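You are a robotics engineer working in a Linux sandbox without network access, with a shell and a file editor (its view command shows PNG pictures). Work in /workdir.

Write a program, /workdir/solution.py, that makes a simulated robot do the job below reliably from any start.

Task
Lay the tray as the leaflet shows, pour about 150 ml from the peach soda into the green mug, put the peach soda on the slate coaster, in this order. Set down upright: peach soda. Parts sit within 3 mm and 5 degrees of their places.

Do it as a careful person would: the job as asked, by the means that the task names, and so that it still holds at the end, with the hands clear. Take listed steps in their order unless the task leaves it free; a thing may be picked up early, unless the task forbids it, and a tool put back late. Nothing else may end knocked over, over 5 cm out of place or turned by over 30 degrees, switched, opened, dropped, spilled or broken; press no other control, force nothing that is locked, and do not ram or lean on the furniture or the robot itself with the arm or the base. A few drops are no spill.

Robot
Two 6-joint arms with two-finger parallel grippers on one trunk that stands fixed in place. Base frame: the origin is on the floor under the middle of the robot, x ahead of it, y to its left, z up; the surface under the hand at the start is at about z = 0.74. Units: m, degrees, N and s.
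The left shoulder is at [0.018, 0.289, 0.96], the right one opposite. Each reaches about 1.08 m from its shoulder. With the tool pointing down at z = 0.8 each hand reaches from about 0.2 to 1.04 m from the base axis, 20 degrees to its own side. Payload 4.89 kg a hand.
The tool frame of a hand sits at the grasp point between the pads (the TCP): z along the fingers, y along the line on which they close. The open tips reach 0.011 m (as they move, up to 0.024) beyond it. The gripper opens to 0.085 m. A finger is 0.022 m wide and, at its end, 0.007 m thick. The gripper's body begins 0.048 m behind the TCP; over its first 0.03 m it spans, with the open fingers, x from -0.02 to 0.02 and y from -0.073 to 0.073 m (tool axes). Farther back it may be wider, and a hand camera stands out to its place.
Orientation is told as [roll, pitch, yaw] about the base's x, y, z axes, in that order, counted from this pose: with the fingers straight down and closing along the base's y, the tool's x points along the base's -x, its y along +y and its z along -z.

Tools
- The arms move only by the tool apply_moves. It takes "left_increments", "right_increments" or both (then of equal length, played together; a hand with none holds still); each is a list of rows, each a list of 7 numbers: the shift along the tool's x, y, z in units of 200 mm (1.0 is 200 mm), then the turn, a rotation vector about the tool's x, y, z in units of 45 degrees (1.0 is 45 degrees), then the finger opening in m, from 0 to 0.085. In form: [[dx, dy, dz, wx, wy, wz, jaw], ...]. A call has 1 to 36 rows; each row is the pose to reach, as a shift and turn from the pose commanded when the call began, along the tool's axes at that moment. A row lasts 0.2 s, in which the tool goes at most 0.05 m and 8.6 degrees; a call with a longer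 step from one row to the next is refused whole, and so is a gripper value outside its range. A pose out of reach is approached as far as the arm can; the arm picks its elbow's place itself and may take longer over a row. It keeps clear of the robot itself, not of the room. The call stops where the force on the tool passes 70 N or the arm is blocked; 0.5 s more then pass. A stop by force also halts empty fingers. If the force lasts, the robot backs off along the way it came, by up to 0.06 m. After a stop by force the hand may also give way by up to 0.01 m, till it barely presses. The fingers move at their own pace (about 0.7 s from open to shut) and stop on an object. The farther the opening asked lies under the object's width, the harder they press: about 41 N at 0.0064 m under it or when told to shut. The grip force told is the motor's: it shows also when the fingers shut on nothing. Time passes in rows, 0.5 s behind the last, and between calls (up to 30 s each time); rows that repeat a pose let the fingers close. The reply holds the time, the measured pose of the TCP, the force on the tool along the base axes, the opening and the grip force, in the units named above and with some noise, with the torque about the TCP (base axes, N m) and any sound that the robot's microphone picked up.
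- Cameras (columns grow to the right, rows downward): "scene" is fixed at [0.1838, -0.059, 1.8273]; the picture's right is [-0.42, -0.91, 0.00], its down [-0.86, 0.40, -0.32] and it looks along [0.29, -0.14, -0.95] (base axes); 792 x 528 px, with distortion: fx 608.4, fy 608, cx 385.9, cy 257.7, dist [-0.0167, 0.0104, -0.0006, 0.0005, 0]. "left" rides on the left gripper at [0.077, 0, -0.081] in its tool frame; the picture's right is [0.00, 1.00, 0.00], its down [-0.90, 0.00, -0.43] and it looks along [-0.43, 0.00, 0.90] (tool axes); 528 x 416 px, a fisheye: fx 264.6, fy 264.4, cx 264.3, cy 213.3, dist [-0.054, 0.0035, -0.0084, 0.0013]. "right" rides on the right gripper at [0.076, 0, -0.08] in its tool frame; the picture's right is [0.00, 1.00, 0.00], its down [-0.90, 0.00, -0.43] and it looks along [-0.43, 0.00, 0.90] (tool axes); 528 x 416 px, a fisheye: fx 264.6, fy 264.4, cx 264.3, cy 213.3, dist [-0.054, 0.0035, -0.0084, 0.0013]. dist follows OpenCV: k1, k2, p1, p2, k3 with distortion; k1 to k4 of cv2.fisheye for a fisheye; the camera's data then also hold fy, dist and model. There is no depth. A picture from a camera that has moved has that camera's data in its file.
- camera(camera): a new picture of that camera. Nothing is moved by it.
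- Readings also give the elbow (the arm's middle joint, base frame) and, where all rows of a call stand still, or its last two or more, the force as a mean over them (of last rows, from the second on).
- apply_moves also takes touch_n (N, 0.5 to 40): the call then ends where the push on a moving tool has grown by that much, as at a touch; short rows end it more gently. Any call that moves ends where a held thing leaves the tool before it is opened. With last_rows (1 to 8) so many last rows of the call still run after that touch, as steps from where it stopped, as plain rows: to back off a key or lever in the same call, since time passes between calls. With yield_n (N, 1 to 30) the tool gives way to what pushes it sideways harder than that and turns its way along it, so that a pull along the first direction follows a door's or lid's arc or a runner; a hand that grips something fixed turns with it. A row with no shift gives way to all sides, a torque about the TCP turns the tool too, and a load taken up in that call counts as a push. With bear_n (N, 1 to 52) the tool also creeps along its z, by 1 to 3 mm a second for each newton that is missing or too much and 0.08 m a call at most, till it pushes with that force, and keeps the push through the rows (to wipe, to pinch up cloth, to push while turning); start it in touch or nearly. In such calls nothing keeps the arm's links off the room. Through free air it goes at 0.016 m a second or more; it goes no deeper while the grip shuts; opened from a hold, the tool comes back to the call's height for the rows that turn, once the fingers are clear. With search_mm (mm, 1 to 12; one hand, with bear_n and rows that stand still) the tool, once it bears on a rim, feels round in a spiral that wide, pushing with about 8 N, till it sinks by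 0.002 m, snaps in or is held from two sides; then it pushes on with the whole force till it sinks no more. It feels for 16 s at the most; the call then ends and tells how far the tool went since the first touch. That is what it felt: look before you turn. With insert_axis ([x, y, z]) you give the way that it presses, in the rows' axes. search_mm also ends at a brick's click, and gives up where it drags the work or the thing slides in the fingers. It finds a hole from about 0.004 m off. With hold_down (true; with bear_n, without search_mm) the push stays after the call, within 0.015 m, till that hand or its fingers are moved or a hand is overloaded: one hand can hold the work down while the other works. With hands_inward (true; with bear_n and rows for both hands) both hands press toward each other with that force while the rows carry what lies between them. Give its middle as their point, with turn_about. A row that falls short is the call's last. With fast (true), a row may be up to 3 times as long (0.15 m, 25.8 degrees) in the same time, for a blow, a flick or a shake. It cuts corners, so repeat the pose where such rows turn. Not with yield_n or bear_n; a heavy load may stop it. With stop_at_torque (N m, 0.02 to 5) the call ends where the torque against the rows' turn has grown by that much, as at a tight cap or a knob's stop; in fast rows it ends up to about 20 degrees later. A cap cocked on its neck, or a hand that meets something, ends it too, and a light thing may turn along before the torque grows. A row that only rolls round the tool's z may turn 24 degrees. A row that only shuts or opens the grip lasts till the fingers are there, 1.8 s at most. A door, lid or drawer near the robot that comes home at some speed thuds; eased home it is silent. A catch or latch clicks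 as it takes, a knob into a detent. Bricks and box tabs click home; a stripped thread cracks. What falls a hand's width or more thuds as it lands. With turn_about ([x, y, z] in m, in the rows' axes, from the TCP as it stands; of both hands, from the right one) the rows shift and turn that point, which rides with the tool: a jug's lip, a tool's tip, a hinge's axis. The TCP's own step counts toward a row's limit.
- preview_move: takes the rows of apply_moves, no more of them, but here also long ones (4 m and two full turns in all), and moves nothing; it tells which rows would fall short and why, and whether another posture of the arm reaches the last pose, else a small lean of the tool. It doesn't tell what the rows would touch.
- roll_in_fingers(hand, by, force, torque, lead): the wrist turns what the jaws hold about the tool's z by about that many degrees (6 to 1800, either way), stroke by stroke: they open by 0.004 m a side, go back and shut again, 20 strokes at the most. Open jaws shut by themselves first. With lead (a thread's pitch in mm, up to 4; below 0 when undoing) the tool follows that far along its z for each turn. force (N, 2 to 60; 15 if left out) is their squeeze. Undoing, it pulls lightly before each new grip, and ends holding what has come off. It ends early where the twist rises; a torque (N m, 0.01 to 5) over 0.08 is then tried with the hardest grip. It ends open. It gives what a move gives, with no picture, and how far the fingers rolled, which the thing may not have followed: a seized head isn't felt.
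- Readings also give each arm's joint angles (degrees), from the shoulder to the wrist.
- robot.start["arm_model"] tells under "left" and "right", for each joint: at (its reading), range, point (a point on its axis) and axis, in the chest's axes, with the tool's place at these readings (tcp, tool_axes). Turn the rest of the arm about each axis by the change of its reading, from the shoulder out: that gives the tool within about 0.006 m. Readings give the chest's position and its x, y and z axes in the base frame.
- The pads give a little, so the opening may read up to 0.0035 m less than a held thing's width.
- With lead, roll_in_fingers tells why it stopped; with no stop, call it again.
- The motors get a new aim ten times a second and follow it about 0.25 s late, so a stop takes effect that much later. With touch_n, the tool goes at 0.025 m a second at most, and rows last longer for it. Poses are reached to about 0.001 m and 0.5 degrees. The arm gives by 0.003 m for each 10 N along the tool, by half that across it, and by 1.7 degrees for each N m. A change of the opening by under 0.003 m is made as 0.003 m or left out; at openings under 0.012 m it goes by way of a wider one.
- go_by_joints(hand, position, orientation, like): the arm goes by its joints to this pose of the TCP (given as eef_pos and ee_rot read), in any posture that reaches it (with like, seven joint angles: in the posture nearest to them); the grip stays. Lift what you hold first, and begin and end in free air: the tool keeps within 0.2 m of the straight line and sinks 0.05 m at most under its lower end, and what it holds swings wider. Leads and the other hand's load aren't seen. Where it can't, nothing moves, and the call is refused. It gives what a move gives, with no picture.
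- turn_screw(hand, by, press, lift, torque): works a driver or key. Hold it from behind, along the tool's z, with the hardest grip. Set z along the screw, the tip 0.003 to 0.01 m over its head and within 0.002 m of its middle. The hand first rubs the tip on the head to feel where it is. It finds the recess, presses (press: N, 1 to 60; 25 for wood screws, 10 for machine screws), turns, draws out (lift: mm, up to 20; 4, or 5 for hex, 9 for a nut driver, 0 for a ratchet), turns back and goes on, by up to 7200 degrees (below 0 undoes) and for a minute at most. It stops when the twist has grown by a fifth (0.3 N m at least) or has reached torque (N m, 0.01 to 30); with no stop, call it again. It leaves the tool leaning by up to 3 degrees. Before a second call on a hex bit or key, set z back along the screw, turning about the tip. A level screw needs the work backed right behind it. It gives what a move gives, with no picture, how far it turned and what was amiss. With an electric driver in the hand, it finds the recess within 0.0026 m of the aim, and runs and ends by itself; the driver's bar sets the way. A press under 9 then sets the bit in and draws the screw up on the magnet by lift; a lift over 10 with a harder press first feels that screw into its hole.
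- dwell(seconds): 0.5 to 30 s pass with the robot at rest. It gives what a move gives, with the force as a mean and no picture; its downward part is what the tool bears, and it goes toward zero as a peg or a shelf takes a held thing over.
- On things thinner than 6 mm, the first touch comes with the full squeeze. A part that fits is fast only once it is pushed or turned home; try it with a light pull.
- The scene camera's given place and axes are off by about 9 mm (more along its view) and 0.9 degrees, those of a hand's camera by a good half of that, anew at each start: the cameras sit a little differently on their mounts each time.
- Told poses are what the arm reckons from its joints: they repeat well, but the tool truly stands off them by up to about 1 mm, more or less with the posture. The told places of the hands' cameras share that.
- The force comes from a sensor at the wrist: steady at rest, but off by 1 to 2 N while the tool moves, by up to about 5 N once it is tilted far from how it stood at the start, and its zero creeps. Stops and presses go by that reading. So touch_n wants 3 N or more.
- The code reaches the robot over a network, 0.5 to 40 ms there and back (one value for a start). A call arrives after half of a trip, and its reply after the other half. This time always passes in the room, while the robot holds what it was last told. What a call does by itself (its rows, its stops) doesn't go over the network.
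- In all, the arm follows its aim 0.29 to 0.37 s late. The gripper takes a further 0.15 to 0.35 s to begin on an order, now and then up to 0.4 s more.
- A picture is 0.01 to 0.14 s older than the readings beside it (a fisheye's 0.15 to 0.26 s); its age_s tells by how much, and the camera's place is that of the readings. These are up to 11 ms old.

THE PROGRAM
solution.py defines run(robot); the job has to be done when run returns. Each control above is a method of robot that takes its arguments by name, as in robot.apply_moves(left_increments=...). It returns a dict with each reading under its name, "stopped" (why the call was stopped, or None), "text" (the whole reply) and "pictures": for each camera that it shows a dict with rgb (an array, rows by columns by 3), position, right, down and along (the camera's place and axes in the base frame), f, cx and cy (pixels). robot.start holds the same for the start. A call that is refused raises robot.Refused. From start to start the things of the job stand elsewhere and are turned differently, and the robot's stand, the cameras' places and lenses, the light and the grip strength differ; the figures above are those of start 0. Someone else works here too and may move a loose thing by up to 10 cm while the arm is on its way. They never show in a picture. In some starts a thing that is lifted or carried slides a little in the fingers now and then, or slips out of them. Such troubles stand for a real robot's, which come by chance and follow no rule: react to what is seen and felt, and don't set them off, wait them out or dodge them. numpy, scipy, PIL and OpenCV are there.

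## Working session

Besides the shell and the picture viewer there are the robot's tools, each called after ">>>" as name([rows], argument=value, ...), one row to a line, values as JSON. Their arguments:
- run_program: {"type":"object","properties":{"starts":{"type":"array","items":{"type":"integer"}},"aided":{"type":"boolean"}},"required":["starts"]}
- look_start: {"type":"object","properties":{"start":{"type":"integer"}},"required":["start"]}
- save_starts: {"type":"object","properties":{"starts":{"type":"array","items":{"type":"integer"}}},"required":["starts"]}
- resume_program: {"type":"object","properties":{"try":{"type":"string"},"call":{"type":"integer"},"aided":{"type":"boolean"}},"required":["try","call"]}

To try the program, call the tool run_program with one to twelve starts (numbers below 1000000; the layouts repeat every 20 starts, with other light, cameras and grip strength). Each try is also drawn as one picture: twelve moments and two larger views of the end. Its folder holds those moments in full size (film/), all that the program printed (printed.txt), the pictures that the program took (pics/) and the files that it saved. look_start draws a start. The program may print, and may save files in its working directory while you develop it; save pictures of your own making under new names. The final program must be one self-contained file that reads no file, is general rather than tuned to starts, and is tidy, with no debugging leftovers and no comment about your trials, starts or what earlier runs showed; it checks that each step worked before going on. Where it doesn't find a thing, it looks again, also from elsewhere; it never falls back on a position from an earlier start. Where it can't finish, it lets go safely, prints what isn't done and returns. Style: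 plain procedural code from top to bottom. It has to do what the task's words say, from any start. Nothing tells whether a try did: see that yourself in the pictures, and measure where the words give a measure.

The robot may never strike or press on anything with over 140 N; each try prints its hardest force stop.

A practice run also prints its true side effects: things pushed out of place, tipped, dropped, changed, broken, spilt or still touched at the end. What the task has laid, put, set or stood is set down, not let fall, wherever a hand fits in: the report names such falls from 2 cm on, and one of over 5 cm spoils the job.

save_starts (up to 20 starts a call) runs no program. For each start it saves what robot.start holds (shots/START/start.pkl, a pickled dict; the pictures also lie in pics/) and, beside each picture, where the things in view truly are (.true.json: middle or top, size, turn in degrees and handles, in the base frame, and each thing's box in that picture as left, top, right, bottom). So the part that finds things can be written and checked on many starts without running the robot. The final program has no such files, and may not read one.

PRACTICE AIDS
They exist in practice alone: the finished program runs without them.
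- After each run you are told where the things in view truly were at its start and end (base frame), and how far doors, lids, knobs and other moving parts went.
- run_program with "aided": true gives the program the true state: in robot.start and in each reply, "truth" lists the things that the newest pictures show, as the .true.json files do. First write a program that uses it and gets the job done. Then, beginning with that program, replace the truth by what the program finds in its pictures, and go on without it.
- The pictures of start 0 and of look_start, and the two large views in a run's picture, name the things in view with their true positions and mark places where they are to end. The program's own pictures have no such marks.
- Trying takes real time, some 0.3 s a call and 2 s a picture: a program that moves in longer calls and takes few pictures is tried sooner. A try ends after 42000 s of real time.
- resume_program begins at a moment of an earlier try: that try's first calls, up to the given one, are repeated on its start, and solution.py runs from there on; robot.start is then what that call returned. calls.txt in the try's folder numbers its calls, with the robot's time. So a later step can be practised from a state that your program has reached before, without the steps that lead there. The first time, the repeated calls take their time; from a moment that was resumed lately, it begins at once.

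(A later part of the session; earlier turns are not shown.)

```bash
cd /workdir/dev; cat p4_find.py p5_arm.py p6_look.py
```

```text
# ---------------------------------------------------------------- what the things look like

# Hue (degrees), saturation and brightness (the table's is 1), each from and to.
COLOURS = {"wood": (29.5, 42, 0.36, 0.72, 0.3, 1.5), "cork": (14, 29.5, 0.38, 0.72, 0.2, 1.2),
           "orange": (16, 34, 0.72, 1, 0.6, 3), "red": (-15, 13, 0.45, 1, 0.3, 3),
           "blue": (205, 240, 0.25, 1, 0.08, 1.2), "green": (112, 150, 0.2, 1, 0.2, 1.3),
           "lime": (65, 110, 0.28, 1, 0.45, 1.6), "teal": (148, 200, 0.08, 0.45, 0.4, 1.4),
           "dark": (-60, 300, 0, 0.3, 0.12, 0.5)}

CORK, WOOD = np.array([1.8, -3.0, 1.2]), np.array([1.1, 0.0, -0.6])
STICK_LENGTH, STICK_RADIUS = {"straw": 0.160, "stirrer": 0.141, "pick": 0.093}, 0.004
STICK_HEADS = {"stirrer": ((0.009, 0.129), (0.009, 0.136), (0.005, 0.141)),
               "pick": ((0.0075, 0.077), (0.0075, 0.090), (0.004, 0.093))}
BLOCK_HALF, BLOCK_HEIGHT, BLOCK_HOLES, BLOCK_FLOOR = (0.025, 0.07), 0.036, (-0.05, 0.0, 0.05), 0.006
MUG_HEIGHT, MUG_RIM, POT_HEIGHT, SAUCER_FLOOR, LID_PLUG = 0.088, 0.035, 0.05, 0.004, 0.008
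LIME_RADIUS, DISH_HEIGHT, COASTER_HEIGHT = 0.024, 0.04, 0.008
BOTTLE_RADIUS, BOTTLE_HEIGHT, BOTTLE_MOUTH = 0.032, 0.214, 0.012


def ring(radius, height, count=12):
    return radius * heading(np.arange(count) * 360 / count) + height * UP


def patch(xs, ys, height):
    return np.array([(x, y, height) for x in xs for y in ys], float)


def frame(half_x, half_y, height):
    across = (-0.8, -0.4, 0.0, 0.4, 0.8)
    return np.r_[patch((-half_x, half_x), half_y * np.array(across), height),
                 patch(half_x * np.array(across), (-half_y, half_y), height)]


def on_leaflet(spots):
    """Points on the leaning leaflet from (to the left, up the sheet), counted from under its plan view."""
    return np.array([((up - 0.065) / 2, left, 0.004 + 0.866 * up) for left, up in spots])


def lime_arc(side, angles):
    angles = np.radians(angles)
    return np.stack([LIME_RADIUS * np.sin(angles), side + 0 * angles, LIME_RADIUS * np.cos(angles)], -1)


# For each kind of thing: the turns to try, then probes as (colour, weight, points in its own axes).
# A thing's origin is the middle of its foot; the lime's is its centre.
LOOKS = {
    "tray": (range(-45, 46, 15),
             ("wood", 1, patch((0, -0.08, -0.04, 0.04, 0.08), (0, -0.15, -0.1, -0.05, 0.05, 0.1, 0.15), 0.02)),
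             ("wood", -1, frame(0.105, 0.175, 0.015))),
    "leaflet": (range(-36, 37, 4),
                ("wood", 0.5, on_leaflet([(a, b) for a in (0, -0.04, 0.04) for b in (0.065, 0.044, 0.084)])),
                ("wood", 0.5, on_leaflet([(0.105, 0.055), (0.07, 0.05), (0.28, 0.18), (0.3, 0.19), (0.33, 0.195),
                                          (0.295, 0.064), (0.315, 0.064)])),
                ("wood", -1, on_leaflet([(a, b) for a in (-0.03, 0, 0.03, 0.08, 0.11) for b in (0.025, 0.1)]))),
    "saucer": ((0,), ("cork", 1, np.r_[ring(0, 0.01, 1), ring(0.018, 0.012, 6), ring(0.034, 0.016)]),
               ("cork", -1, ring(0.048, 0.012))),
    "pot": ((0,), ("blue", 1, ring(0.028, POT_HEIGHT, 16)), ("blue", -1, ring(0.04, POT_HEIGHT))),
    "lid": ((0,), ("wood", 1, np.r_[ring(0, 0.03, 1), ring(0.015, 0.013, 6), ring(0.026, 0.013)]),
            ("wood", -2, ring(0.04, 0.011))),
    "mug": ((0,), ("green", 0.7, np.r_[ring(0, MUG_HEIGHT, 1), ring(0.015, MUG_HEIGHT, 6), ring(0.029, MUG_HEIGHT)]),
            ("green", 0.3, ring(0.012, 0.045, 6)), ("green", -0.7, ring(0.046, MUG_HEIGHT)),
            ("green", -1.5, ring(0.09, 0.05))),
    "lime": (range(-90, 90, 15), ("lime", 1, lime_arc(0.0, [0, -15, 15, -30, 30, -45, 45, -60, 60]) * 0.93),
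             ("lime", -0.5, np.r_[lime_arc(-0.008, [-40, 0, 40]), lime_arc(0.008, [-40, 0, 40])]),
             ("lime", -0.5, ring(0.033, 0.0))),
    "block": (range(-90, 90, 12), ("wood", 1, patch((0, -0.019, 0.019), (0, -0.064, -0.03, 0.03, 0.064), BLOCK_HEIGHT)),
              ("wood", -1, frame(0.036, 0.081, 0.03)), ("wood", -1, frame(0.06, 0.1, 0.02))),
    "coaster": (range(-45, 45, 15), ("dark", 1, np.r_[ring(0, 0.008, 1), frame(0.048, 0.048, COASTER_HEIGHT)]),
                ("dark", -2, frame(0.066, 0.066, 0.005))),
    "bottle": ((0,), ("teal", 0.8, np.r_[ring(0, 0.165, 1), ring(0.018, 0.162, 8), ring(0.007, 0.182, 4)]),
               ("teal", 0.3, ring(0.015, 0.03, 6)), ("teal", -1, ring(0.048, 0.165)), ("green", -1, ring(0.0, 0.1, 1))),
}


def saucer_outline(eye):
    inner = circle_edge(0.016 * UP, 0.0356, -LIGHT)
    return np.r_[rim_edge(eye, 0.039, 0.016, CORK), inner[inner[:, 2] @ eye > 0.02]]


def pot_outline(eye):
    inner = circle_edge(POT_HEIGHT * UP, 0.0273, -LIGHT)
    return np.r_[rim_edge(eye, 0.0309, POT_HEIGHT, -WARM - LIGHT), inner[inner[:, 2] @ eye > 0.02]]


def lid_outline(eye):
    lower = circle_edge(LID_PLUG * UP, 0.031, WOOD, 72)
    return np.r_[rim_edge(eye, 0.031, 0.014, ANY, 72), lower[lower[:, 2] @ eye > 0.031]]


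def mug_outline(eye):
    across = unit(np.cross(X, eye - [0.05, 0.0, 0.073]))
    bar = patch(np.linspace(0.042, 0.058, 8), (0,), 0.073)
    handle = [edge_points(bar + side * 0.0045 * across, X, side * across, GREEN) for side in (-1, 1)]
    return np.concatenate([circle_edge(MUG_HEIGHT * UP, 0.037, -LIGHT, 40),
                           circle_edge(MUG_HEIGHT * UP, 0.0338, LIGHT, 40), *handle])


def lime_outline(eye):
    facing = np.degrees(np.arctan2(eye[0], eye[2]))
    spread = np.degrees(np.arccos(LIME_RADIUS / max(np.hypot(eye[0], eye[2]), LIME_RADIUS)))
    parts = []
    for side in (-1, 1):
        arc = lime_arc(side * 0.0035, facing + spread * np.linspace(-0.75, 0.75, 16))
        end = lime_arc(np.linspace(-0.002, 0.002, 4), np.full(4, facing + side * spread))
        parts += [edge_points(arc, np.cross(Y, unit(arc)), side * Y, PEEL),
                  edge_points(end, Y, unit(end * [1, 0, 1]), PEEL)]
    return np.concatenate(parts)


def head_edge(eye, profile, mix):
    """Silhouette of a stick's head, given as rings of (radius, height), without the side of its shaft."""
    points = np.concatenate([ring(radius, height, 32) for radius, height in profile])
    sight = unit(points.mean(0) - eye)
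    across = unit(np.cross(sight, UP))
    angles = np.radians(np.linspace(-100, 100, 16))[:, None]
    outward = np.sin(angles) * across + np.cos(angles) * np.cross(across, sight)
    return edge_points(points[np.argmax(outward @ unit(points - eye).T, 1)], np.cross(sight, outward), outward, mix)


def straw_outline(eye):
    return circle_edge(STICK_LENGTH["straw"] * UP, 0.0035, -LIGHT, 16)


def stirrer_outline(eye):
    return np.r_[head_edge(eye, STICK_HEADS["stirrer"], RED), shaft_edge(eye, STICK_RADIUS, 0.035, 0.1, RED)]


def pick_outline(eye):
    return np.r_[head_edge(eye, STICK_HEADS["pick"], RED), shaft_edge(eye, 0.0075, 0.079, 0.088, RED, 3)]


def bottle_outline(eye):
    parts = [shaft_edge(eye, BOTTLE_RADIUS, 0.084, 0.094, RED, 4), shaft_edge(eye, BOTTLE_RADIUS, 0.1, 0.134, WARM, 6)]
    for height, mix in ((0.0816, -RED), (0.0963, -LIGHT), (0.138, LIGHT), (0.1433, RED)):
        outward = heading(bearing(eye) + np.linspace(-65, 65, 14))
        parts.append(edge_points(BOTTLE_RADIUS * outward + height * UP, np.cross(UP, outward), UP, mix))
    if eye[2] > BOTTLE_HEIGHT + 0.05:
        parts.append(circle_edge(0.197 * UP, 0.016, LIGHT, 32))
    return np.concatenate(parts)


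def block_outline(eye):
    return box_edge(eye, BLOCK_HALF, BLOCK_HEIGHT, WARM)


def coaster_outline(eye):
    return box_edge(eye, (0.055, 0.055), COASTER_HEIGHT, -LIGHT)


OUTLINES = {"tray": tray_outline, "saucer": saucer_outline, "pot": pot_outline, "lid": lid_outline,
            "mug": mug_outline, "lime": lime_outline, "block": block_outline, "coaster": coaster_outline,
            "straw": straw_outline, "stirrer": stirrer_outline, "pick": pick_outline, "bottle": bottle_outline}


# ---------------------------------------------------------------- finding things

def colour_mask(view, colour):
    if colour not in view["masks"]:
        hsv = cv2.cvtColor(view["image"], cv2.COLOR_RGB2HSV)
        hsv[..., 0] = wrap(hsv[..., 0] - 120) + 120
        low, high = np.reshape(COLOURS[colour], (3, 2)).T
        inside = ((hsv >= low) & (hsv <= high)).all(2)
        view["masks"][colour] = cv2.GaussianBlur(inside.astype(np.float32), (0, 0), 1.0)
    return view["masks"][colour]


def colour_share(views, colour, points):
    """For each row of points: how many of those in view have the colour. Steep, near views count most."""
    hits, seen, most = 0.0, 0.0, 1e-9
    for view in views:
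        pixels = project(view, points)
        sight = camera_pose(view)[0] - points[:, 0]
        weight = np.abs(sight[:, 2]) / norm(sight) ** 4
        visible = sample(open_mask(view), pixels)
        hits = hits + weight * (visible * sample(colour_mask(view, colour), pixels)).mean(1)
        seen = seen + weight * visible.mean(1)
        most = np.maximum(most, weight)
    return hits / np.maximum(seen, most * 0.4 / len(views))


def likeness(kind, views, guesses, level):
    """How well the views show a thing at each guess of (x, y, turn)."""
    origins = np.c_[guesses[:, :2], np.full(len(guesses), level)]
    axes = turn(UP, guesses[:, 2]).transpose(0, 2, 1)
    return sum(weight * colour_share(views, colour, origins[:, None] + points @ axes)
               for colour, weight, points in LOOKS[kind][1:])


def grid(*values):
    return np.stack(np.meshgrid(*values, indexing="ij"), -1).reshape(-1, len(values)).astype(float)


def likely_places(kind, views, level, middle, span, count=4):
    """The places within span of middle whose colours best suit a thing, as (likeness, place), best first."""
    turns, (colour, _, points) = LOOKS[kind][:2]
    step = {"tray": 0.016, "lime": 0.005}.get(kind, 0.008)
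    spots = grid(*(np.arange(m - s, m + s + 1e-6, step) for m, s in zip(middle, np.broadcast_to(span, 2))), [level])
    cue = points if len(turns) == 1 else points[:1]
    share = np.concatenate([colour_share(views, colour, part[:, None] + cue[::4])
                            for part in np.array_split(spots, len(spots) // 20000 + 1)])
    spots = spots[np.argsort(-share)[:min(np.sum(share > 0.25), 1500)]]
    guesses = np.array([(x, y, angle) for x, y, _ in spots for angle in turns])
    scores = likeness(kind, views, guesses, level) if len(guesses) else np.zeros(0)
    found = []
    while len(found) < count and np.any(scores > 0.15):
        guess = guesses[np.argmax(scores)]
        scores[norm(guesses[:, :2] - guess[:2]) < 0.05] = 0.0
        for size in (1.0, 0.35):
            shifts = size * step * np.linspace(-1, 1, 5)
            near = guess + grid(shifts, shifts, size * turns.step * np.linspace(-0.6, 0.6, 5) if len(turns) > 1 else [0])
            fine = likeness(kind, views, near, level)
            guess = near[fine > fine.max() - 0.01].mean(0)
        found.append((float(fine.max()), (np.r_[guess[:2], level], turn(UP, guess[2]))))
    return sorted(found, key=lambda entry: -entry[0])


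def with_handle(place, views):
    """The mug's place, turned so that its x points along the handle."""
    angles = np.arange(0, 360, 2.0)
    axes = turn(UP, angles).transpose(0, 2, 1)
    bar = np.array([(0.045, 0, 0.073), (0.053, 0, 0.073), (0.061, 0, 0.07), (0.066, 0, 0.06), (0.066, 0, 0.045)])
    beside = np.r_[bar + 0.011 * Y, bar - 0.011 * Y]
    score = colour_share(views, "green", place[0] + bar @ axes) - 0.7 * colour_share(views, "green", place[0] + beside @ axes)
    score = sum(np.roll(score, shift) for shift in range(-2, 3)) / 5
    return (place[0], turn(UP, angles[np.argmax(score)])), score.max()


def clearest(views, point, count):
    """The views that show a point from closest by."""
    def distance(view):
        shown = sample(open_mask(view), project(view, point + ring(0.03, 0.03))[None]).mean()
        return norm(camera_pose(view)[0] - point) + (1 - shown)
    return sorted(views, key=distance)[:count]


def find(kind, views, level, middle, span):
    """All places near middle where the views show a thing of this kind, the surest first."""
    found = []
    for score, place in likely_places(kind, views, level, middle, span):
        share, near = 1.0, clearest(views, place[0], 2)
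        if kind == "bottle":
            fitted, fit = fit_outline(bottle_outline, place, views, reaches=(14, 7, 4, 2.5))
            place, share = (fitted, 1 + fit) if fit > 0.4 else (place, 1.0)
        elif kind in OUTLINES:
            place, share = fit_outline(OUTLINES[kind], place, near, reaches=(20, 8, 4, 2.5)[kind != "tray":])
        if kind == "mug":
            place, handle = with_handle(place, views)
            place, share = fit_outline(mug_outline, place, near, reaches=(4, 2.5))
            share *= handle > 0.15
        if score > 0.35 and share > 0.45:
            found.append((score + share, place))
    return [place for _, place in sorted(found, key=lambda entry: -entry[0])]


# ---------------------------------------------------------------- reach and clearance

# Upright cylinders (x, y, radius, top) that cover each thing.
POSTS = {
    "tray": [*((x, y, 0.005, TRAY_WALL) for x in (-0.086, 0.086) for y in np.linspace(-0.156, 0.156, 27)),
             *((x, y, 0.005, TRAY_WALL) for y in (-0.156, 0.156) for x in np.linspace(-0.074, 0.074, 13)),
             *((x, y, SOCKET_RADIUS, SOCKET_TOP) for x, y in SOCKETS.values())],
    "leaflet": [(x, y, 0.018, z) for x, y, z in on_leaflet(grid(np.linspace(-0.05, 0.35, 14), np.linspace(0.03, 0.3, 8)))],
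    "saucer": [(0, 0, 0.039, 0.016)], "pot": [(0, 0, 0.031, POT_HEIGHT)], "dish": [(0, 0, 0.073, DISH_HEIGHT)],
    "lid": [(0, 0, 0.031, 0.014), (0, 0, 0.008, 0.032)], "coaster": [(0, 0, 0.07, COASTER_HEIGHT)],
    "mug": [(0, 0, 0.037, MUG_HEIGHT), (0.047, 0, 0.009, 0.078), (0.063, 0, 0.009, 0.078)],
    "lime": [(x, 0, 0.006, LIME_RADIUS) for x in np.linspace(-0.018, 0.018, 5)],
    "block": [(0, y, 0.03, BLOCK_HEIGHT) for y in np.linspace(-0.048, 0.048, 5)],
    "straw": [(0, 0, 0.005, STICK_LENGTH["straw"])], "stirrer": [(0, 0, 0.01, STICK_LENGTH["stirrer"])],
    "pick": [(0, 0, 0.008, STICK_LENGTH["pick"])], "bottle": [(0, 0, BOTTLE_RADIUS, 0.175), (0, 0, 0.017, BOTTLE_HEIGHT)],
}


def kind_of(name):
    return name.split()[-1]


def arm_joints(hand, poses):
    """For each pose: the elbow, the forearm's end, the two wrist joints and the arm's heading."""
    base, along = arm_base(hand), tool_axes(poses)[:, :, 2]
    wrist = poses[:, :3] - HAND_LENGTH * along
    facing = arm_heading(hand, wrist)
    left = heading(facing + 90)
    knuckle = wrist - WRIST_LINK * unit(np.cross(along, left))
    end = knuckle + SIDE[hand] * WRIST_ASIDE * left
    span, forward = norm(end - base)[:, None], unit(end - base)
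    part = np.minimum((span ** 2 + UPPER_ARM ** 2 - FOREARM ** 2) / (2 * span), UPPER_ARM)
    elbow = base + part * forward + np.sqrt(UPPER_ARM ** 2 - part ** 2) * np.cross(forward, left)
    return elbow, end, knuckle, wrist, facing


def slack(hand, poses):
    """How far (m) each pose lies within what the arm can reach; negative where it lies outside."""
    _, end, knuckle, wrist, facing = arm_joints(hand, poses)
    out = end - arm_base(hand)
    fold = SIDE[hand] * (tool_axes(poses)[:, :, 2] * heading(facing + 90)).sum(1)
    return np.min([0.805 - norm(out), norm(out) - 0.23, (out * heading(facing)).sum(1) - 0.17,
                   np.minimum(wrist[:, 0], knuckle[:, 0]) - 0.22, 0.3 * (0.79 - fold), 0.4 * (0.935 + fold),
                   0.002 * (167 - 0.6 * np.abs(poses[:, 4]) - np.abs(poses[:, 3] - facing))], 0)


def hand_balls(opening):
    """Balls (x, y, z, radius) that cover the gripper and its camera, in the tool's axes."""
    half, tip = opening / 2, fingertip(opening)
    finger = np.array([(-0.007, half + 0.0035, tip - 0.004, 0.005), (0.007, half + 0.0035, tip - 0.004, 0.005),
                       (0, half + 0.004, tip - 0.022, 0.012), (0, half + 0.012, tip - 0.045, 0.016),
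                       (0, 0.03 + 0.55 * half, -0.066, 0.022), (0, 0.018, -0.07, 0.025), (0, 0.04, -0.095, 0.025)])
    body = [(0, 0, -0.115, 0.043), (0, 0, -0.155, 0.042), (0, 0, -0.195, 0.045),
            (0.082, 0, -0.093, 0.028), (0.055, 0, -0.12, 0.025)]
    return np.r_[finger, finger * [1, -1, 1, 1], body]


def load_balls(hand):
    """Small balls on the outside of what a hand holds, in the tool's axes."""
    if hand not in state["load"]:
        return np.zeros((0, 4))
    name, (point, axes) = state["load"][hand]
    spots = np.concatenate([ring(radius, height, 6) + [x, y, 0] for x, y, radius, top in POSTS[kind_of(name)]
                            for height in np.linspace(-top if name == "lime" else 0, top, 2 + int(top / 0.05))])
    return np.c_[point + spots @ axes.T, np.full(len(spots), 0.002)]


def arm_balls(hand, poses, tool_balls):
    """Centres (for each pose) and radii of balls that cover the tool and the arm up to the elbow."""
    elbow, end, knuckle, wrist, _ = arm_joints(hand, poses)
    links = [wrist, knuckle, (knuckle + end) / 2, *(end + part * (elbow - end) for part in np.linspace(0, 1, 6))]
    tool = poses[:, None, :3] + tool_balls[:, :3] @ tool_axes(poses).transpose(0, 2, 1)
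    return np.concatenate([tool, np.stack(links, 1)], 1), np.r_[tool_balls[:, 3], [0.06] * 4, [0.052] * 4, 0.08]


def posts_in_room(ignoring):
    held = [name for name, _ in state["load"].values()]
    posts = [np.zeros((1, 4))]
    for name, (point, axes) in state["things"].items():
        if name not in ignoring and name not in held:
            own = np.array(POSTS[kind_of(name)], float)
            posts.append(np.c_[point + own[:, [0, 1, 3]] @ axes.T, own[:, 2]])
    return np.concatenate(posts)


def clearance(hand, poses, tool_balls, ignoring=(), other_poses=None):
    """For each pose, the gap (m) between the arm and the things or the other arm."""
    centres, radii = arm_balls(hand, poses, tool_balls)
    spots, posts = centres.reshape(-1, 3), posts_in_room(ignoring)
    aside, above = cdist(spots[:, :2], posts[:, :2]) - posts[:, 3], spots[:, 2:] - posts[:, 2]
    gaps = np.sqrt((np.maximum(aside, 0) ** 2 + np.maximum(above, 0) ** 2).min(1))
    other = OTHER[hand]
    other_poses = current_pose(other)[None] if other_poses is None else other_poses
    others, sizes = arm_balls(other, other_poses, np.r_[hand_balls(state["jaw"][other]), load_balls(other)])
    apart = (cdist(spots, others.reshape(-1, 3)) - np.tile(sizes, len(others))).min(1)
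    return (np.minimum(gaps, apart - 0.02).reshape(len(poses), -1) - radii).min(1)


def awkwardness(hand, poses, opening, ignoring, rise):
    """How ill each pose suits for work, with the way to it from rise away. From 100 on it can't be done."""
    stages = [poses + np.c_[part * np.broadcast_to(rise, (len(poses), 3)), np.zeros((len(poses), 3))]
              for part in (0.0, 0.5, 1.0)]
    parked = parking(OTHER[hand])[None]
    room = np.min([clearance(hand, stage, hand_balls(opening), ignoring, parked) for stage in stages], 0)
    reach = np.min([slack(hand, stage) for stage in stages], 0)
    twist = np.abs(poses[:, 3] - arm_joints(hand, poses)[4])
    return (np.interp(room, [0.0, 0.001, 0.012, 0.04], [100, 20, 3, 0])
            + np.interp(reach, [0.0, 0.001, 0.012, 0.04], [100, 4, 0.5, 0]) + twist / 120)


def facing_poses(hand, poses):
    """The same poses, with their yaws counted as the wrist can turn."""
    facing = arm_joints(hand, poses)[4]
    return np.c_[poses[:, :3], facing + wrap(poses[:, 3] - facing), poses[:, 4:]]


def raised_to(hand, pose, level):
    """A pose lifted to a level, and drawn in or pushed out as far as the arm's reach needs it."""
    outward = unit((pose[:3] - arm_base(hand)) * [1, 1, 0])
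    poses = np.array([shifted(pose, max(level - pose[2], 0.0) * UP + out * outward)
                      for out in sorted(np.arange(-12, 13) / 100, key=abs)])
    return poses[np.argmax(slack(hand, poses) > min(slack(hand, pose[None])[0], 0.002) - 0.002)]


def route(hand, start, goal):
    """Corners of the lowest clear way up, across and down to a goal."""
    balls = np.r_[hand_balls(WIDE if hand not in state["load"] else state["jaw"][hand]), load_balls(hand)]
    least = min(slack(hand, np.array([start, goal])).min(), 0.0) - 0.003
    best, best_room = None, 0.003
    for level in max(start[2], goal[2]) + np.arange(0.0, 0.36, 0.02):
        up, over = raised_to(hand, start, level), raised_to(hand, goal, level)
        for via in ([], [shifted((up + over) / 2, -0.08 * X)], [shifted((up + over) / 2, 0.1 * X)]):
            across = np.r_[up[None], sample_path([up, *via, over], 0.02, 8)]
            if slack(hand, across).min() < least:
                continue
            room = clearance(hand, across, balls).min()
            if room > 0.025:
                return [up, *via, over, goal]
            if room > best_room:
                best, best_room = [up, *via, over, goal], room
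    if best is None:
        raise RuntimeError(f"there is no clear way for the {hand} hand")
    return best


def travel(hand, goal, **options):
    go(hand, route(hand, current_pose(hand), goal), **options)


def parking(hand):
    return pose_at([0.36, 0.7 * SIDE[hand], 1.1], 30 * SIDE[hand])


def park(hand):
    if norm(measured(hand)[0] - parking(hand)[:3]) > 0.02:
        travel(hand, parking(hand))


def look_from(hand, pose):
    travel(hand, pose, rest=3)
    return take_view(hand)


# ---------------------------------------------------------------- keeping track of the things

WHOLE_TABLE = (0.68, 0.0), (0.42, 0.75)
LOOKOUTS = [(hand, x, y * SIDE[hand]) for x, y in ((0.5, 0.42), (0.55, 0.12), (0.78, 0.42), (0.75, 0.14)) for hand in HANDS]
ROUND = ("saucer", "mug", "pot", "lid", "bottle")


def is_free(name, place):
    """Whether a thing can stand at a place, given where the others are."""
    for other, there in state["things"].items():
        x, y, z = relative(there, place)[0]
        if other == "leaflet":
            taken = x > -0.04 and -0.07 < y < 0.37
        elif other == "tray":
            taken = z < RECESS_FLOOR / 2 and abs(x) < TRAY_HALF[0] and abs(y) < TRAY_HALF[1]
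        else:
            taken = kind_of(other) in ROUND and np.hypot(x, y) < 0.04 and abs(z) < 0.003
        if taken and other != name:
            return False
    return True


def note_sticks(views):
    """Tell by their heads' colours which stick stands in which hole of the block."""
    holes = [combined(state["things"]["block"], (np.array([0, y, BLOCK_FLOOR]), np.eye(3))) for y in BLOCK_HOLES]
    for name, colour in (("stirrer", "orange"), ("pick", "red"), ("straw", "dark")):
        if name not in state["taken"]:
            heads = np.array([point + ring(0.003, STICK_LENGTH[name] - 0.006, 4) for point, _ in holes])
            state["things"][name] = holes.pop(int(np.argmax(colour_share(views, colour, heads))))


def note(name, place, views):
    """Remember a thing's place, and the places of what goes with it."""
    things = state["things"]
    if name == "tray":
        for part in state["laid"]:
            things[part] = combined(place, relative(things["tray"], things[part]))
    things[name] = place
    if name == "block":
        note_sticks(views)
    if name == "lime" and name not in state["taken"]:
        things["dish"] = np.r_[place[0][:2], TABLE], np.eye(3)


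def spot(name, views, middle, span, level=None):
    """Search the views for a thing. Returns whether it was found."""
    level = TABLE + DISH_HEIGHT * (name == "lime") if level is None else level
    places = [place for place in find(kind_of(name), views, level, middle, span) if is_free(name, place)]
    if places:
        note(name, places[0], views)
    return bool(places)


def still_there(name, views, least=0.55):
    """Refine a thing's place. Returns False where the views don't show it about there."""
    place = state["things"][name]
    freedom = ON_TABLE / 5 + np.diag([0, 0, 0.0005 * (name == "bottle"), 0, 0, 0])
    if name in STICK_LENGTH:
        freedom = np.diag([0.0005, 0.0005, 0, 0.03, 0.03, 0])
    fitted, share = fit_outline(OUTLINES[kind_of(name)], place, views, freedom)
    if share > least:
        note(name, fitted, views)
    return share > least


def look_around(what, found, views):
    """Add views from elsewhere till found(views) is true."""
    for hand, x, y in LOOKOUTS:
        if views and found(views):
            return
        if hand not in state["load"]:
            park(OTHER[hand])
            state["jaw"][hand] = WIDE
            views.append(look_from(hand, pose_at([x, y, 1.08])))
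    if not found(views):
        raise RuntimeError(f"the {what} was not found")


def spot_tray_roughly(views):
    for score, place in likely_places("tray", views, TABLE, *WHOLE_TABLE, count=1):
        if score > 0.55:
            state["things"]["tray"] = place
            return True
    return False


def calibrate_on_tray(hand, views):
    """Look at the tray from several sides and find the hand camera's true place from that."""
    side = SIDE[hand]
    for level in (1.0, 1.04):
        x, y, _ = state["things"]["tray"][0]
        for out, yaw in ((0.08, -100), (0.03, 0), (0.08, 80)):
            views.append(look_from(hand, pose_at([x - 0.04, y + side * out, level + 0.02 * (yaw != 0)], side * yaw)))
        for some in (views, views[-3:]):
            state["mount"][hand] = np.zeros(6)
            spot_tray_roughly(some[-3:])
            tray, share = calibrate(hand, some, state["things"]["tray"])
            if share > 0.75:
                state["things"]["tray"] = tray
                return
    raise RuntimeError(f"the {hand} camera could not be calibrated on the tray")


def survey():
    """Calibrate both hand cameras and find every thing of the job."""
    things = state["things"]
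    look_around("tray", spot_tray_roughly, [make_view(hand, state["reply"]["pictures"][hand]) for hand in HANDS])
    x, y, _ = things["tray"][0]
    own = {hand: [look_from(hand, pose_at([x - 0.08, y + 0.36 * SIDE[hand], 1.08]))] for hand in HANDS}
    calibrate_on_tray("left", own["left"])
    park("left")
    calibrate_on_tray("right", own["right"])
    views = own["left"] + own["right"]
    behind_tray = things["tray"][0][:2] + [0.27, -0.15], (0.17, 0.3)
    look_around("leaflet", lambda seen: spot("leaflet", seen, *behind_tray), views)
    for name in ("bottle", "block", "mug", "left saucer", "right saucer", "pot", "lid", "lime", "coaster"):
        look_around(name, lambda seen: spot(name, seen, *WHOLE_TABLE), views)
    things["right saucer"], things["left saucer"] = sorted([things[name] for name in RECESSES], key=lambda p: p[0][1])


def find_again(hand, name, views):
    """Search for a thing that is not where it was: first near by, then all over the table."""
    name = "block" if name in STICK_LENGTH else name
    point = state["things"][name][0]
    if spot(name, views, point[:2], 0.13):
        return
    if hand not in state["load"]:
        state["jaw"][hand] = WIDE
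        views = [look_from(hand, raised_to(hand, pose_at(np.r_[point[:2], 0.8]), 1.03))]
        if spot(name, views, point[:2], 0.2):
            return
    look_around(name, lambda seen: spot(name, seen[-2:], *WHOLE_TABLE), [])
```

```bash
cd /workdir/dev; cat p7_lay.py p8_pour.py p9_run.py; cat build.sh dry.py slipdata.py ed.py
```

```text
# ---------------------------------------------------------------- taking and setting down

# For each kind: its width in the jaws; the openings before and in the grip; the height of the pinch on
# it and the pinch's distance from the fingertips; how deep it sinks into its seat; the hand's yaws
# relative to it; the turns that make no difference to it; the leans of the hand to choose from.
Grip = namedtuple("Grip", "width wide tight height depth seat yaws turns leans")
ALL_ROUND, FROM_ABOVE = tuple(range(0, 360, 15)), (0, 15, 30)
GRIPS = {"saucer": Grip(0.078, WIDE, 0.073, 0.012, 0.006, 0.005, ALL_ROUND, ALL_ROUND, (0, 15)),
         "mug": Grip(0.0735, WIDE, 0.067, 0.078, 0.018, 0.012, (165, 180, 195), (0,), FROM_ABOVE),
         "pot": Grip(0.062, WIDE, 0.056, 0.037, 0.015, 0.012, ALL_ROUND, ALL_ROUND, FROM_ABOVE),
         "lime": Grip(0.0067, 0.035, 0.0063, 0.014, 0.009, 0.024, (0, 180), (0, 180), FROM_ABOVE),
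         "lid": Grip(0.016, 0.045, 0.011, 0.025, 0.008, 0.008, ALL_ROUND, ALL_ROUND, (0, 15)),
         "straw": Grip(0.008, 0.035, 0.003, 0.147, 0.018, 0.026, ALL_ROUND, ALL_ROUND, FROM_ABOVE),
         "stirrer": Grip(0.018, 0.04, 0.013, 0.132, 0.015, 0.026, ALL_ROUND, ALL_ROUND, FROM_ABOVE),
         "pick": Grip(0.015, 0.04, 0.010, 0.084, 0.012, 0.026, ALL_ROUND, ALL_ROUND, FROM_ABOVE),
         "bottle": Grip(0.059, WIDE, 0.056, 0.092, 0.015, 0.0, ALL_ROUND, ALL_ROUND, (65,))}
BASES = {"mug": ("left saucer", SAUCER_FLOOR * UP), "pot": ("right saucer", SAUCER_FLOOR * UP),
         "lime": ("mug", MUG_RIM * X + MUG_HEIGHT * UP), "lid": ("pot", (POT_HEIGHT - LID_PLUG) * UP),
         "bottle": ("coaster", COASTER_HEIGHT * UP)}


def goal_of(name):
    """The place where a thing is to end."""
    things = state["things"]
    tray = things["tray"]
    if name in RECESSES:
        return combined(tray, (np.r_[RECESSES[name], RECESS_FLOOR], np.eye(3)))
    if name in SOCKETS:
        return combined(tray, (np.r_[SOCKETS[name], SOCKET_FLOOR], np.eye(3)))
    base, offset = BASES[name]
    point = (things[base][0] + goal_of(base)[0]) / 2 if base in RECESSES else things[base][0]
    return point + tray[1] @ offset, tray[1] @ turn(UP, 90.0 * (name == "mug"))


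def grip_poses(hand, name, place, yaws, lean):
    """Poses in which a hand grips a thing at a place, for yaws counted from the thing's own."""
    grip = GRIPS[kind_of(name)]
    pinch = place[0] + (grip.height + 0.008 * np.sin(np.radians(lean)) * (grip.depth < 0.01)) * place[1][:, 2]
    poses = np.array([pose_at(pinch, bearing(place[1][:, 0]) + yaw, lean) for yaw in yaws])
    poses[:, :3] -= (fingertip(grip.width) - grip.depth) * tool_axes(poses)[:, :, 2]
    return facing_poses(hand, poses)


def way_out(name, poses):
    """The shift that takes open fingers well clear of a thing."""
    return 0.125 * UP - 0.03 * tool_axes(poses)[..., 2] if name == "bottle" else 0.085 * UP


def grip_costs(hand, name, place, lean, ignoring):
    poses, opening = grip_poses(hand, name, place, ALL_ROUND, lean), GRIPS[kind_of(name)].wide
    return awkwardness(hand, poses, opening, ignoring, way_out(name, poses))


def seats_of(name):
    """A thing itself and what it sits in: the fingers clear these by the way it is gripped."""
    return name, *{"mug": ["left saucer"], "pot": ["right saucer"], "lime": ["dish", "mug"], "lid": ["pot"]}.get(name, [])


def plan_grip(name, blocked):
    """The hand, lean and yaw that suit best both to take a thing and to set it down."""
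    grip, place, options = GRIPS[kind_of(name)], state["things"][name], []
    for hand in HANDS:
        for lean in grip.leans:
            taking = grip_costs(hand, name, place, lean, seats_of(name))
            setting = grip_costs(hand, name, goal_of(name), lean, seats_of(name))
            for yaw in grip.yaws:
                cost = taking[yaw // 15] + min(setting[(yaw + spin) % 360 // 15] for spin in grip.turns)
                cost += sum(10 for tried in blocked if abs(wrap(bearing(place[1][:, 0]) + yaw - tried, 180)) < 35)
                cost += 0.12 * (lean - grip.leans[0]) + 4 * (name == "bottle" and hand == "left")
                options.append((cost, hand, lean, yaw))
    cost, hand, lean, yaw = min(options)
    if cost >= 100:
        raise RuntimeError(f"no hand can bring the {name} to its place")
    return hand, lean, yaw


def close_in(name, blocked):
    """Bring a hand up to a thing till two views in a row show it there. Returns the hand and its grip pose."""
    things = state["things"]
    for _ in range(5):
        hand, lean, yaw = plan_grip(name, blocked)
        park(OTHER[hand])
        state["jaw"][hand], planned = GRIPS[kind_of(name)].wide, things[name][0]
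        pose = grip_poses(hand, name, things[name], [yaw], lean)[0]
        travel(hand, shifted(pose, way_out(name, pose)), rest=3)
        for nearer in (True, False):
            views = [take_view(hand)]
            if name in STICK_LENGTH and name not in state["taken"]:
                follow_block(views)
            if not still_there(name, views):
                find_again(hand, name, views)
                break
            if norm(things[name][0] - planned) > 0.02:
                break
            pose = grip_poses(hand, name, things[name], [yaw], lean)[0]
            if not nearer:
                return hand, pose
            go(hand, [shifted(pose, way_out(name, pose) * 0.6)], rest=3)
    raise RuntimeError(f"the {name} could not be seen from close by")


def follow_block(views):
    """Refine the block's place, and with it the places of the sticks in it."""
    things = state["things"]
    block, share = fit_outline(block_outline, things["block"], views, ON_TABLE / 5)
    if share > 0.5:
        for name in set(STICK_LENGTH) - state["taken"]:
            things[name] = combined(block, relative(things["block"], things[name]))
        things["block"] = block


def between_pads(hand, name):
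    """A thing's place in the tool's axes once the pads have centred it."""
    point, axes = relative(measured(hand), state["things"][name])
    height, flat = GRIPS[kind_of(name)].height, np.array([1.0, 0.0, 1.0])
    up = unit(axes[:, 2] * flat)
    left = unit(np.cross(up, {"mug": axes[:, 0], "lime": axes[:, 0] * flat}.get(name, np.cross(Y, up))))
    return (point + height * axes[:, 2]) * flat - height * up, np.stack([np.cross(left, up), left, up], 1)


def is_holding(hand, name):
    return reading(hand, "grip_force") > 0.6 and abs(reading(hand, "opening") - GRIPS[kind_of(name)].width) < 0.0045


def squeeze(hand, name):
    """Shut the jaws on a thing. The lime's grip is so light that the jaws may stop short of it at first."""
    grip = GRIPS[kind_of(name)]
    set_jaw(hand, grip.tight)
    for _ in range(12):
        if name != "lime" or reading(hand, "grip_force") > 1.4:
            return
        set_jaw(hand, grip.width + 0.007)
        set_jaw(hand, grip.tight)


def take(name):
    """Grip a thing and lift it clear. Returns the hand that holds it."""
    grip, blocked = GRIPS[kind_of(name)], []
    for _ in range(4):
        hand, pose = close_in(name, blocked)
        for _ in range(2):
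            if not move(hand, [shifted(pose, way_out(name, pose) / 2), pose], step=0.005, touch_n=6):
                go(hand, [pose], rest=1)
                squeeze(hand, name)
                break
        if is_holding(hand, name):
            state["load"][hand] = name, between_pads(hand, name)
            state["taken"].add(name)
            go(hand, [shifted(pose, (0.02 + grip.seat) * UP)], step=0.012)
            return hand
        blocked.append(pose[3])
        set_jaw(hand, grip.wide)
        go(hand, [shifted(pose, way_out(name, pose))], step=0.02)
    raise RuntimeError(f"the {name} could not be gripped")


def check_load(hand, views):
    """Make sure that the hand still holds its thing, and see whether that has slid down in the fingers."""
    name, held = state["load"][hand]
    if not is_holding(hand, name):
        raise RuntimeError(f"the {name} has slipped out of the fingers")
    if name in STICK_LENGTH:
        return
    tool = measured(hand)
    place, closing, still = combined(tool, held), tool[1][:, 1], np.zeros(3)
    freedom = np.array([np.r_[0.004 * UP, still], np.r_[0.001 * closing, still],
                        np.r_[still, 0.02 * closing * (name != "lime")], np.r_[still, 0.03 * UP * (name == "mug")]]).T
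    height = GRIPS[kind_of(name)].height
    pinch = place[0] + height * place[1][:, 2]
    (point, axes), share = fit_outline(OUTLINES[kind_of(name)], place, views, freedom, (12, 5, 2.5), pinch)
    slide = point + height * axes[:, 2] - pinch
    if share > 0.45 and slide[2] < -0.0015:
        state["load"][hand] = name, relative(tool, (point - (slide @ closing) * closing, axes))


def pose_for(hand, goal, yaw):
    """The pose near a yaw in which the hand has its load at a goal."""
    name, (point, axes) = state["load"][hand]
    pose = pose_of(goal[0], goal[1] @ axes.T)
    pose[3] = yaw + wrap(pose[3] - yaw, 360 / len(GRIPS[kind_of(name)].turns))
    return shifted(pose, -tool_axes(pose) @ point)


def best_yaw(hand, goal):
    name = state["load"][hand][0]
    poses = facing_poses(hand, np.array([pose_for(hand, goal, yaw) for yaw in GRIPS[kind_of(name)].turns]))
    costs = awkwardness(hand, poses, GRIPS[kind_of(name)].wide, seats_of(name), way_out(name, poses))
    return poses[np.argmin(costs + np.abs(poses[:, 3] - current_pose(hand)[3]) / 300), 3]


def check_seat(hand, name, views):
    """Refine the place where a thing is to go. Returns False if that has been moved away."""
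    base = "coaster" if name == "bottle" else "tray"
    if not still_there(base, views, 0.3):
        find_again(hand, base, views)
        return False
    if name == "lime":
        still_there("mug", views)
    return True


def lower(hand, pose):
    """Lower the load till it touches, and feel for its seat. Returns whether it went all the way in."""
    name = state["load"][hand][0]

    def sink(height):
        level = np.r_[pose[:2], measured(hand)[0][2], pose[3:]]
        return move(hand, [level, shifted(pose, height * UP)], step=0.004, touch_n=4)

    def gap():
        return measured(hand)[0][2] - pose[2]

    deepest, play = -0.002 if name == "lime" else -0.01, max(GRIPS[kind_of(name)].seat / 2, 0.003)
    if not sink(GRIPS[kind_of(name)].seat + 0.005):
        sink(deepest)
    if gap() > play and is_holding(hand, name):
        move(hand, [shifted(pose, (gap() + 0.003) * UP)])
        sink(deepest)
    if gap() > play and is_holding(hand, name) and (name in STICK_LENGTH or name == "lid"):
        state["reply"] = state["robot"].apply_moves(
            **{f"{hand}_increments": [[0.0] * 6 + [state["jaw"][hand]]] * 2}, bear_n=6, search_mm=5,
            insert_axis=[float(part) for part in -UP @ measured(hand)[1]])
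    return gap() < play and is_holding(hand, name)


def let_go(hand):
    """Open the fingers where the load stands and draw them clear."""
    name, held = state["load"].pop(hand)
    state["things"][name] = combined(measured(hand), held)
    set_jaw(hand, GRIPS[kind_of(name)].wide)
    pose = current_pose(hand)
    go(hand, [shifted(pose, way_out(name, pose))], step=0.025, rest=3)


def set_down(hand):
    """Carry the load to its place, seat it there and let go."""
    name = state["load"][hand][0]
    for _ in range(4):
        yaw, above = best_yaw(hand, goal_of(name)), (GRIPS[kind_of(name)].seat + 0.025) * UP
        travel(hand, shifted(pose_for(hand, goal_of(name), yaw), above), rest=3, eased=name == "bottle")
        views = [take_view(hand)]
        check_load(hand, views)
        if not check_seat(hand, name, views):
            continue
        if lower(hand, pose_for(hand, goal_of(name), yaw)):
            let_go(hand)
            point, axes = state["things"][name]
            state["things"][name] = np.r_[point[:2], goal_of(name)[0][2]], turn(UP, bearing(axes[:, 0]))
            return
        go(hand, [shifted(current_pose(hand), above)], step=0.02)
    raise RuntimeError(f"the {name} does not go into its place")


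def misplacement(name, views):
    """How far the views show a thing from its place, in parts of what the task allows."""
    if name != "bottle":
        still_there("tray", views, 0.3)
    if name in STICK_LENGTH:
        state["things"][name] = goal_of(name)
    if not still_there(name, views, 0.4):
        return np.inf
    point, axes = relative(goal_of(name), state["things"][name])
    off = norm((point + axes[:, 2] * STICK_LENGTH.get(name, 0.0) / 2)[:2])
    turned = abs(wrap(bearing(axes[:, 0]), 180)) if name in ("mug", "lime") else 0.0
    return max(off / (0.02 if name == "bottle" else 0.003), turned / 5)


def straighten(hand, name):
    """Stand a stick that leans in its socket upright, by shutting the jaws on it along its lean."""
    grip, yaw = GRIPS[name], current_pose(hand)[3]
    along = bearing(state["things"][name][1][:, 2]) + 90
    poses = grip_poses(hand, name, goal_of(name), ALL_ROUND, 0)
    costs = awkwardness(hand, poses, grip.wide, [name], way_out(name, poses))
    pose = poses[np.argmin(costs + np.abs(wrap(poses[:, 3] - along, 180)) / 5 + np.abs(poses[:, 3] - yaw) / 200)]
    if costs.min() < 100:
        state["jaw"][hand] = grip.wide
        travel(hand, shifted(pose, 0.06 * UP))
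        if not move(hand, [pose], step=0.005, touch_n=5):
            set_jaw(hand, grip.width - 0.002)
            set_jaw(hand, grip.width + 0.004)
            set_jaw(hand, grip.wide)
        go(hand, [shifted(pose, 0.06 * UP)], step=0.02, rest=3)


def bring(name):
    """Take a thing to its place, and again where it slipped or does not sit well."""
    for allowed in (0.6, 0.7, 0.85, 1.0):
        hand = take(name)
        set_down(hand)
        state["laid"].add(name)
        error = misplacement(name, [take_view(hand)])
        for _ in range(8 * (name in STICK_LENGTH)):
            if 0.65 < error < 2:
                straighten(hand, name)
                error = misplacement(name, [take_view(hand)])
        if error < (2 if name in STICK_LENGTH else allowed):
            return
        state["laid"].discard(name)
    raise RuntimeError(f"the {name} does not stay at its place")


# ---------------------------------------------------------------- pouring

WANTED_ML, MUG_FLOOR = 150.0, 0.01
# The bottle's lip by its tilt: how far it stays short of the mug's middle, and how high over the rim.
LIP_TILTS = (0, 30, 50, 65, 75, 85, 95)
LIP_SHORT = (0.06, 0.025, 0.006, 0.006, 0.006, 0.006, 0.008)
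LIP_HIGH = (0.23, 0.16, 0.09, 0.046, 0.03, 0.021, 0.018)
SAFE_TILT, FIRST_TILT, LAST_TILT, ML_PER_DEGREE = 55.0, 66.0, 105.0, 18.0


def mug_radius(height):
    return np.interp(height, [MUG_FLOOR, MUG_HEIGHT], [0.0284, 0.0339])


def wall_blueness(view, heights):
    """How blue the mug's far wall looks at each height. The soda and its foam are bluer than the glass."""
    mug = state["things"]["mug"][0]
    around = heading(bearing(mug - camera_pose(view)[0]) + np.linspace(-35, 35, 21))
    wall = mug + mug_radius(heights)[:, None, None] * around + heights[:, None, None] * UP
    return np.median(sample(view["image"], project(view, wall)) @ [0.0, -0.55, 1.0], 1)


def ml_in_mug(view, empty):
    """The amount in the mug, from the height up to which its wall looks other than in the empty mug."""
    heights = np.arange(0.002, 0.0855, 0.0005)
    change = wall_blueness(view, heights) - wall_blueness(empty, heights)
    steps = [min(change[k - 8:k].mean(), np.median(change[:k]) + 0.08) - change[k + 1:k + 9].mean()
             for k in range(8, len(heights) - 8)]
    if max(steps) < 0.04:
        return 0.0
    k = 8 + int(np.argmax(steps))
    wet, dry = change[k - 8:k - 4].mean(), change[k + 5:k + 9].mean()
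    level = heights[k - 6] + 0.0005 * (np.clip((change[k - 6:k + 7] - dry) / max(wet - dry, 0.01), 0, 1).sum() - 0.5)
    return max(1e6 * np.pi * mug_radius((level + MUG_FLOOR) / 2) ** 2 * (level - MUG_FLOOR), 1.0)


def pouring_poses(hand, yaw, tilts):
    """The poses in which the bottle is tilted so far toward yaw, its lip over the mug and beside the lime."""
    _, (point, axes) = state["load"][hand]
    aim = state["things"]["mug"][0] + MUG_HEIGHT * UP - 0.004 * SIDE[hand] * heading(yaw + 90)
    poses = []
    for tilt in tilts:
        lip = aim - np.interp(tilt, LIP_TILTS, LIP_SHORT) * heading(yaw) + np.interp(tilt, LIP_TILTS, LIP_HIGH) * UP
        pose = pose_of(lip, turn(UP, yaw) @ turn(Y, tilt) @ axes.T)
        poses.append(shifted(pose, -tool_axes(pose) @ (point + axes @ [BOTTLE_MOUTH, 0.0, BOTTLE_HEIGHT])))
    return np.array(poses)


def tilt_bottle(hand, yaw, start, end, rest=0):
    tilts = np.linspace(start, end, 2 + int(abs(end - start) / 7))[1:]
    go(hand, pouring_poses(hand, yaw, tilts), step=0.049, swing=8.4, rest=rest)


def pouring_yaw(hand):
    def cost(yaw):
        poses = pouring_poses(hand, yaw, LIP_TILTS)
        return awkwardness(hand, poses, state["jaw"][hand], ["mug"], 0.0 * UP).max() + abs(abs(yaw) - 50) / 10
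    return min(-SIDE[hand] * np.arange(20, 61, 5), key=cost)


def watch(watcher, point, busy):
    """Look at a point from its side with the free hand, clear of the other hand's busy poses."""
    side = SIDE[watcher]
    poses = np.array([pose_at(point + [ahead, side * aside, 1.3 * aside - 0.02], 0, 0, -side * 30)
                      for aside in np.arange(0.11, 0.2, 0.01) for ahead in (0.04, 0.07, 0.01)])
    room = clearance(watcher, poses, hand_balls(WIDE), other_poses=busy)
    state["jaw"][watcher] = WIDE
    return look_from(watcher, poses[np.argmax(np.minimum(room, 0.02) - (slack(watcher, poses) < 0))])


def pour(hand, yaw, empty, tilt, poured):
    """Tilt the bottle on, watching the level, till enough is on its way; then tilt back. Returns the last tilt."""
    tilt_bottle(hand, yaw, SAFE_TILT, tilt)
    history = [(state["reply"]["t"] - 0.7, poured)] * 2
    while True:
        poured = max(ml_in_mug(take_view(OTHER[hand]), empty), poured - 3)
        history.append((state["reply"]["t"], poured))
        rate = max((poured - history[-3][1]) / (history[-1][0] - history[-3][0]), 0.0)
        missing = WANTED_ML - poured - 1.1 * rate
        if missing <= 0 or tilt >= LAST_TILT or len(history) > 60:
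            break
        wanted_rate = np.clip(missing / 1.5, 10, 20)
        change = np.clip(0.7 * rate / ML_PER_DEGREE + 0.5 * (wanted_rate ** 0.5 - rate ** 0.5), -1.5, 2.5)
        tilt_bottle(hand, yaw, tilt, tilt + change)
        tilt += change
    tilt_bottle(hand, yaw, tilt, SAFE_TILT)
    return tilt


def serve(hand):
    """Pour the wanted amount from the bottle in a hand into the mug. Returns what the mug then holds."""
    yaw, watcher = pouring_yaw(hand), OTHER[hand]
    travel(hand, pouring_poses(hand, yaw, [0])[0], eased=True)
    view = watch(watcher, state["things"]["mug"][0] + MUG_HEIGHT * UP, pouring_poses(hand, yaw, LIP_TILTS))
    if not still_there("mug", [view], 0.4):
        raise RuntimeError("the mug is not under the bottle")
    tilt_bottle(hand, yaw, 0, SAFE_TILT, rest=2)
    empty = take_view(watcher)
    check_load(hand, [empty, take_view(hand)])
    tilt, poured = FIRST_TILT, 0.0
    for _ in range(3):
        tilt = pour(hand, yaw, empty, tilt, poured) - 1
        poured = ml_in_mug(take_view(watcher), empty)
        if poured > WANTED_ML - 10:
            break
    tilt_bottle(hand, yaw, SAFE_TILT, 0)
    return poured


# ---------------------------------------------------------------- the job

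def run(robot):
    state.clear()
    state.update(robot=robot, reply=robot.start, things={}, load={}, taken=set(), laid=set(),
                 jaw=dict.fromkeys(HANDS, WIDE), mount={hand: np.zeros(6) for hand in HANDS})
    parts = ["left saucer", "right saucer", "mug", "pot", "lime", "lid", "straw", "stirrer", "pick"]
    try:
        survey()
        for name in parts:
            bring(name)
        hand = take("bottle")
        print(f"About {serve(hand):.0f} ml are in the mug.")
        set_down(hand)
        misplacement("bottle", [take_view(hand)])
    except (RuntimeError, robot.Refused) as trouble:
        print(f"Stopped: {trouble}.")
#!/bin/sh
# build.sh            -> final solution.py;  build.sh a.py b.py -> with these dev files appended
cd /workdir/dev; cat p[0-9]_*.py "$@" > ../solution.py; python3 -m py_compile ../solution.py && wc -l ../solution.py
def pour(hand,yaw,empty,tilt,poured): return tilt
def ml_in_mug(view,empty): return 150.0

_bring=bring
def bring(name):
    if name in BASES and BASES[name][0] not in state['laid']: return
    try: _bring(name)
    except RuntimeError as e:
        log('!!FAILED',name,e); print('FAILED',name,e)
        for hand in list(state['load']):
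            if is_holding(hand,name): raise
            state['load'].pop(hand); state['jaw'][hand]=WIDE; p=measured(hand)[0]; log('!!SLIP at',p*1000); take_view(hand)
            for dy,yaw in((0,0),(.08,-60),(-.08,60)):
                look_from(hand,raised_to(hand,pose_at([p[0],p[1]+dy,.9],yaw),1.05)); log('!!lies',[t for t in DEV['truth'] or [] if t['name']==NM[kind_of(name)]])
def sub(f,old,new):
    t=open(f).read(); assert t.count(old)==1,(f,old,t.count(old)); open(f,'w').write(t.replace(old,new))
def fn(f,name,new):
    t=open(f).read(); a=t.index(f"\ndef {name}(")+1; b=t.find("\n\n\n",a); b=len(t)-1 if b<0 else b
    open(f,'w').write(t[:a]+new.strip('\n')+t[b:] if new.strip() else t[:a]+t[b+3:])
```

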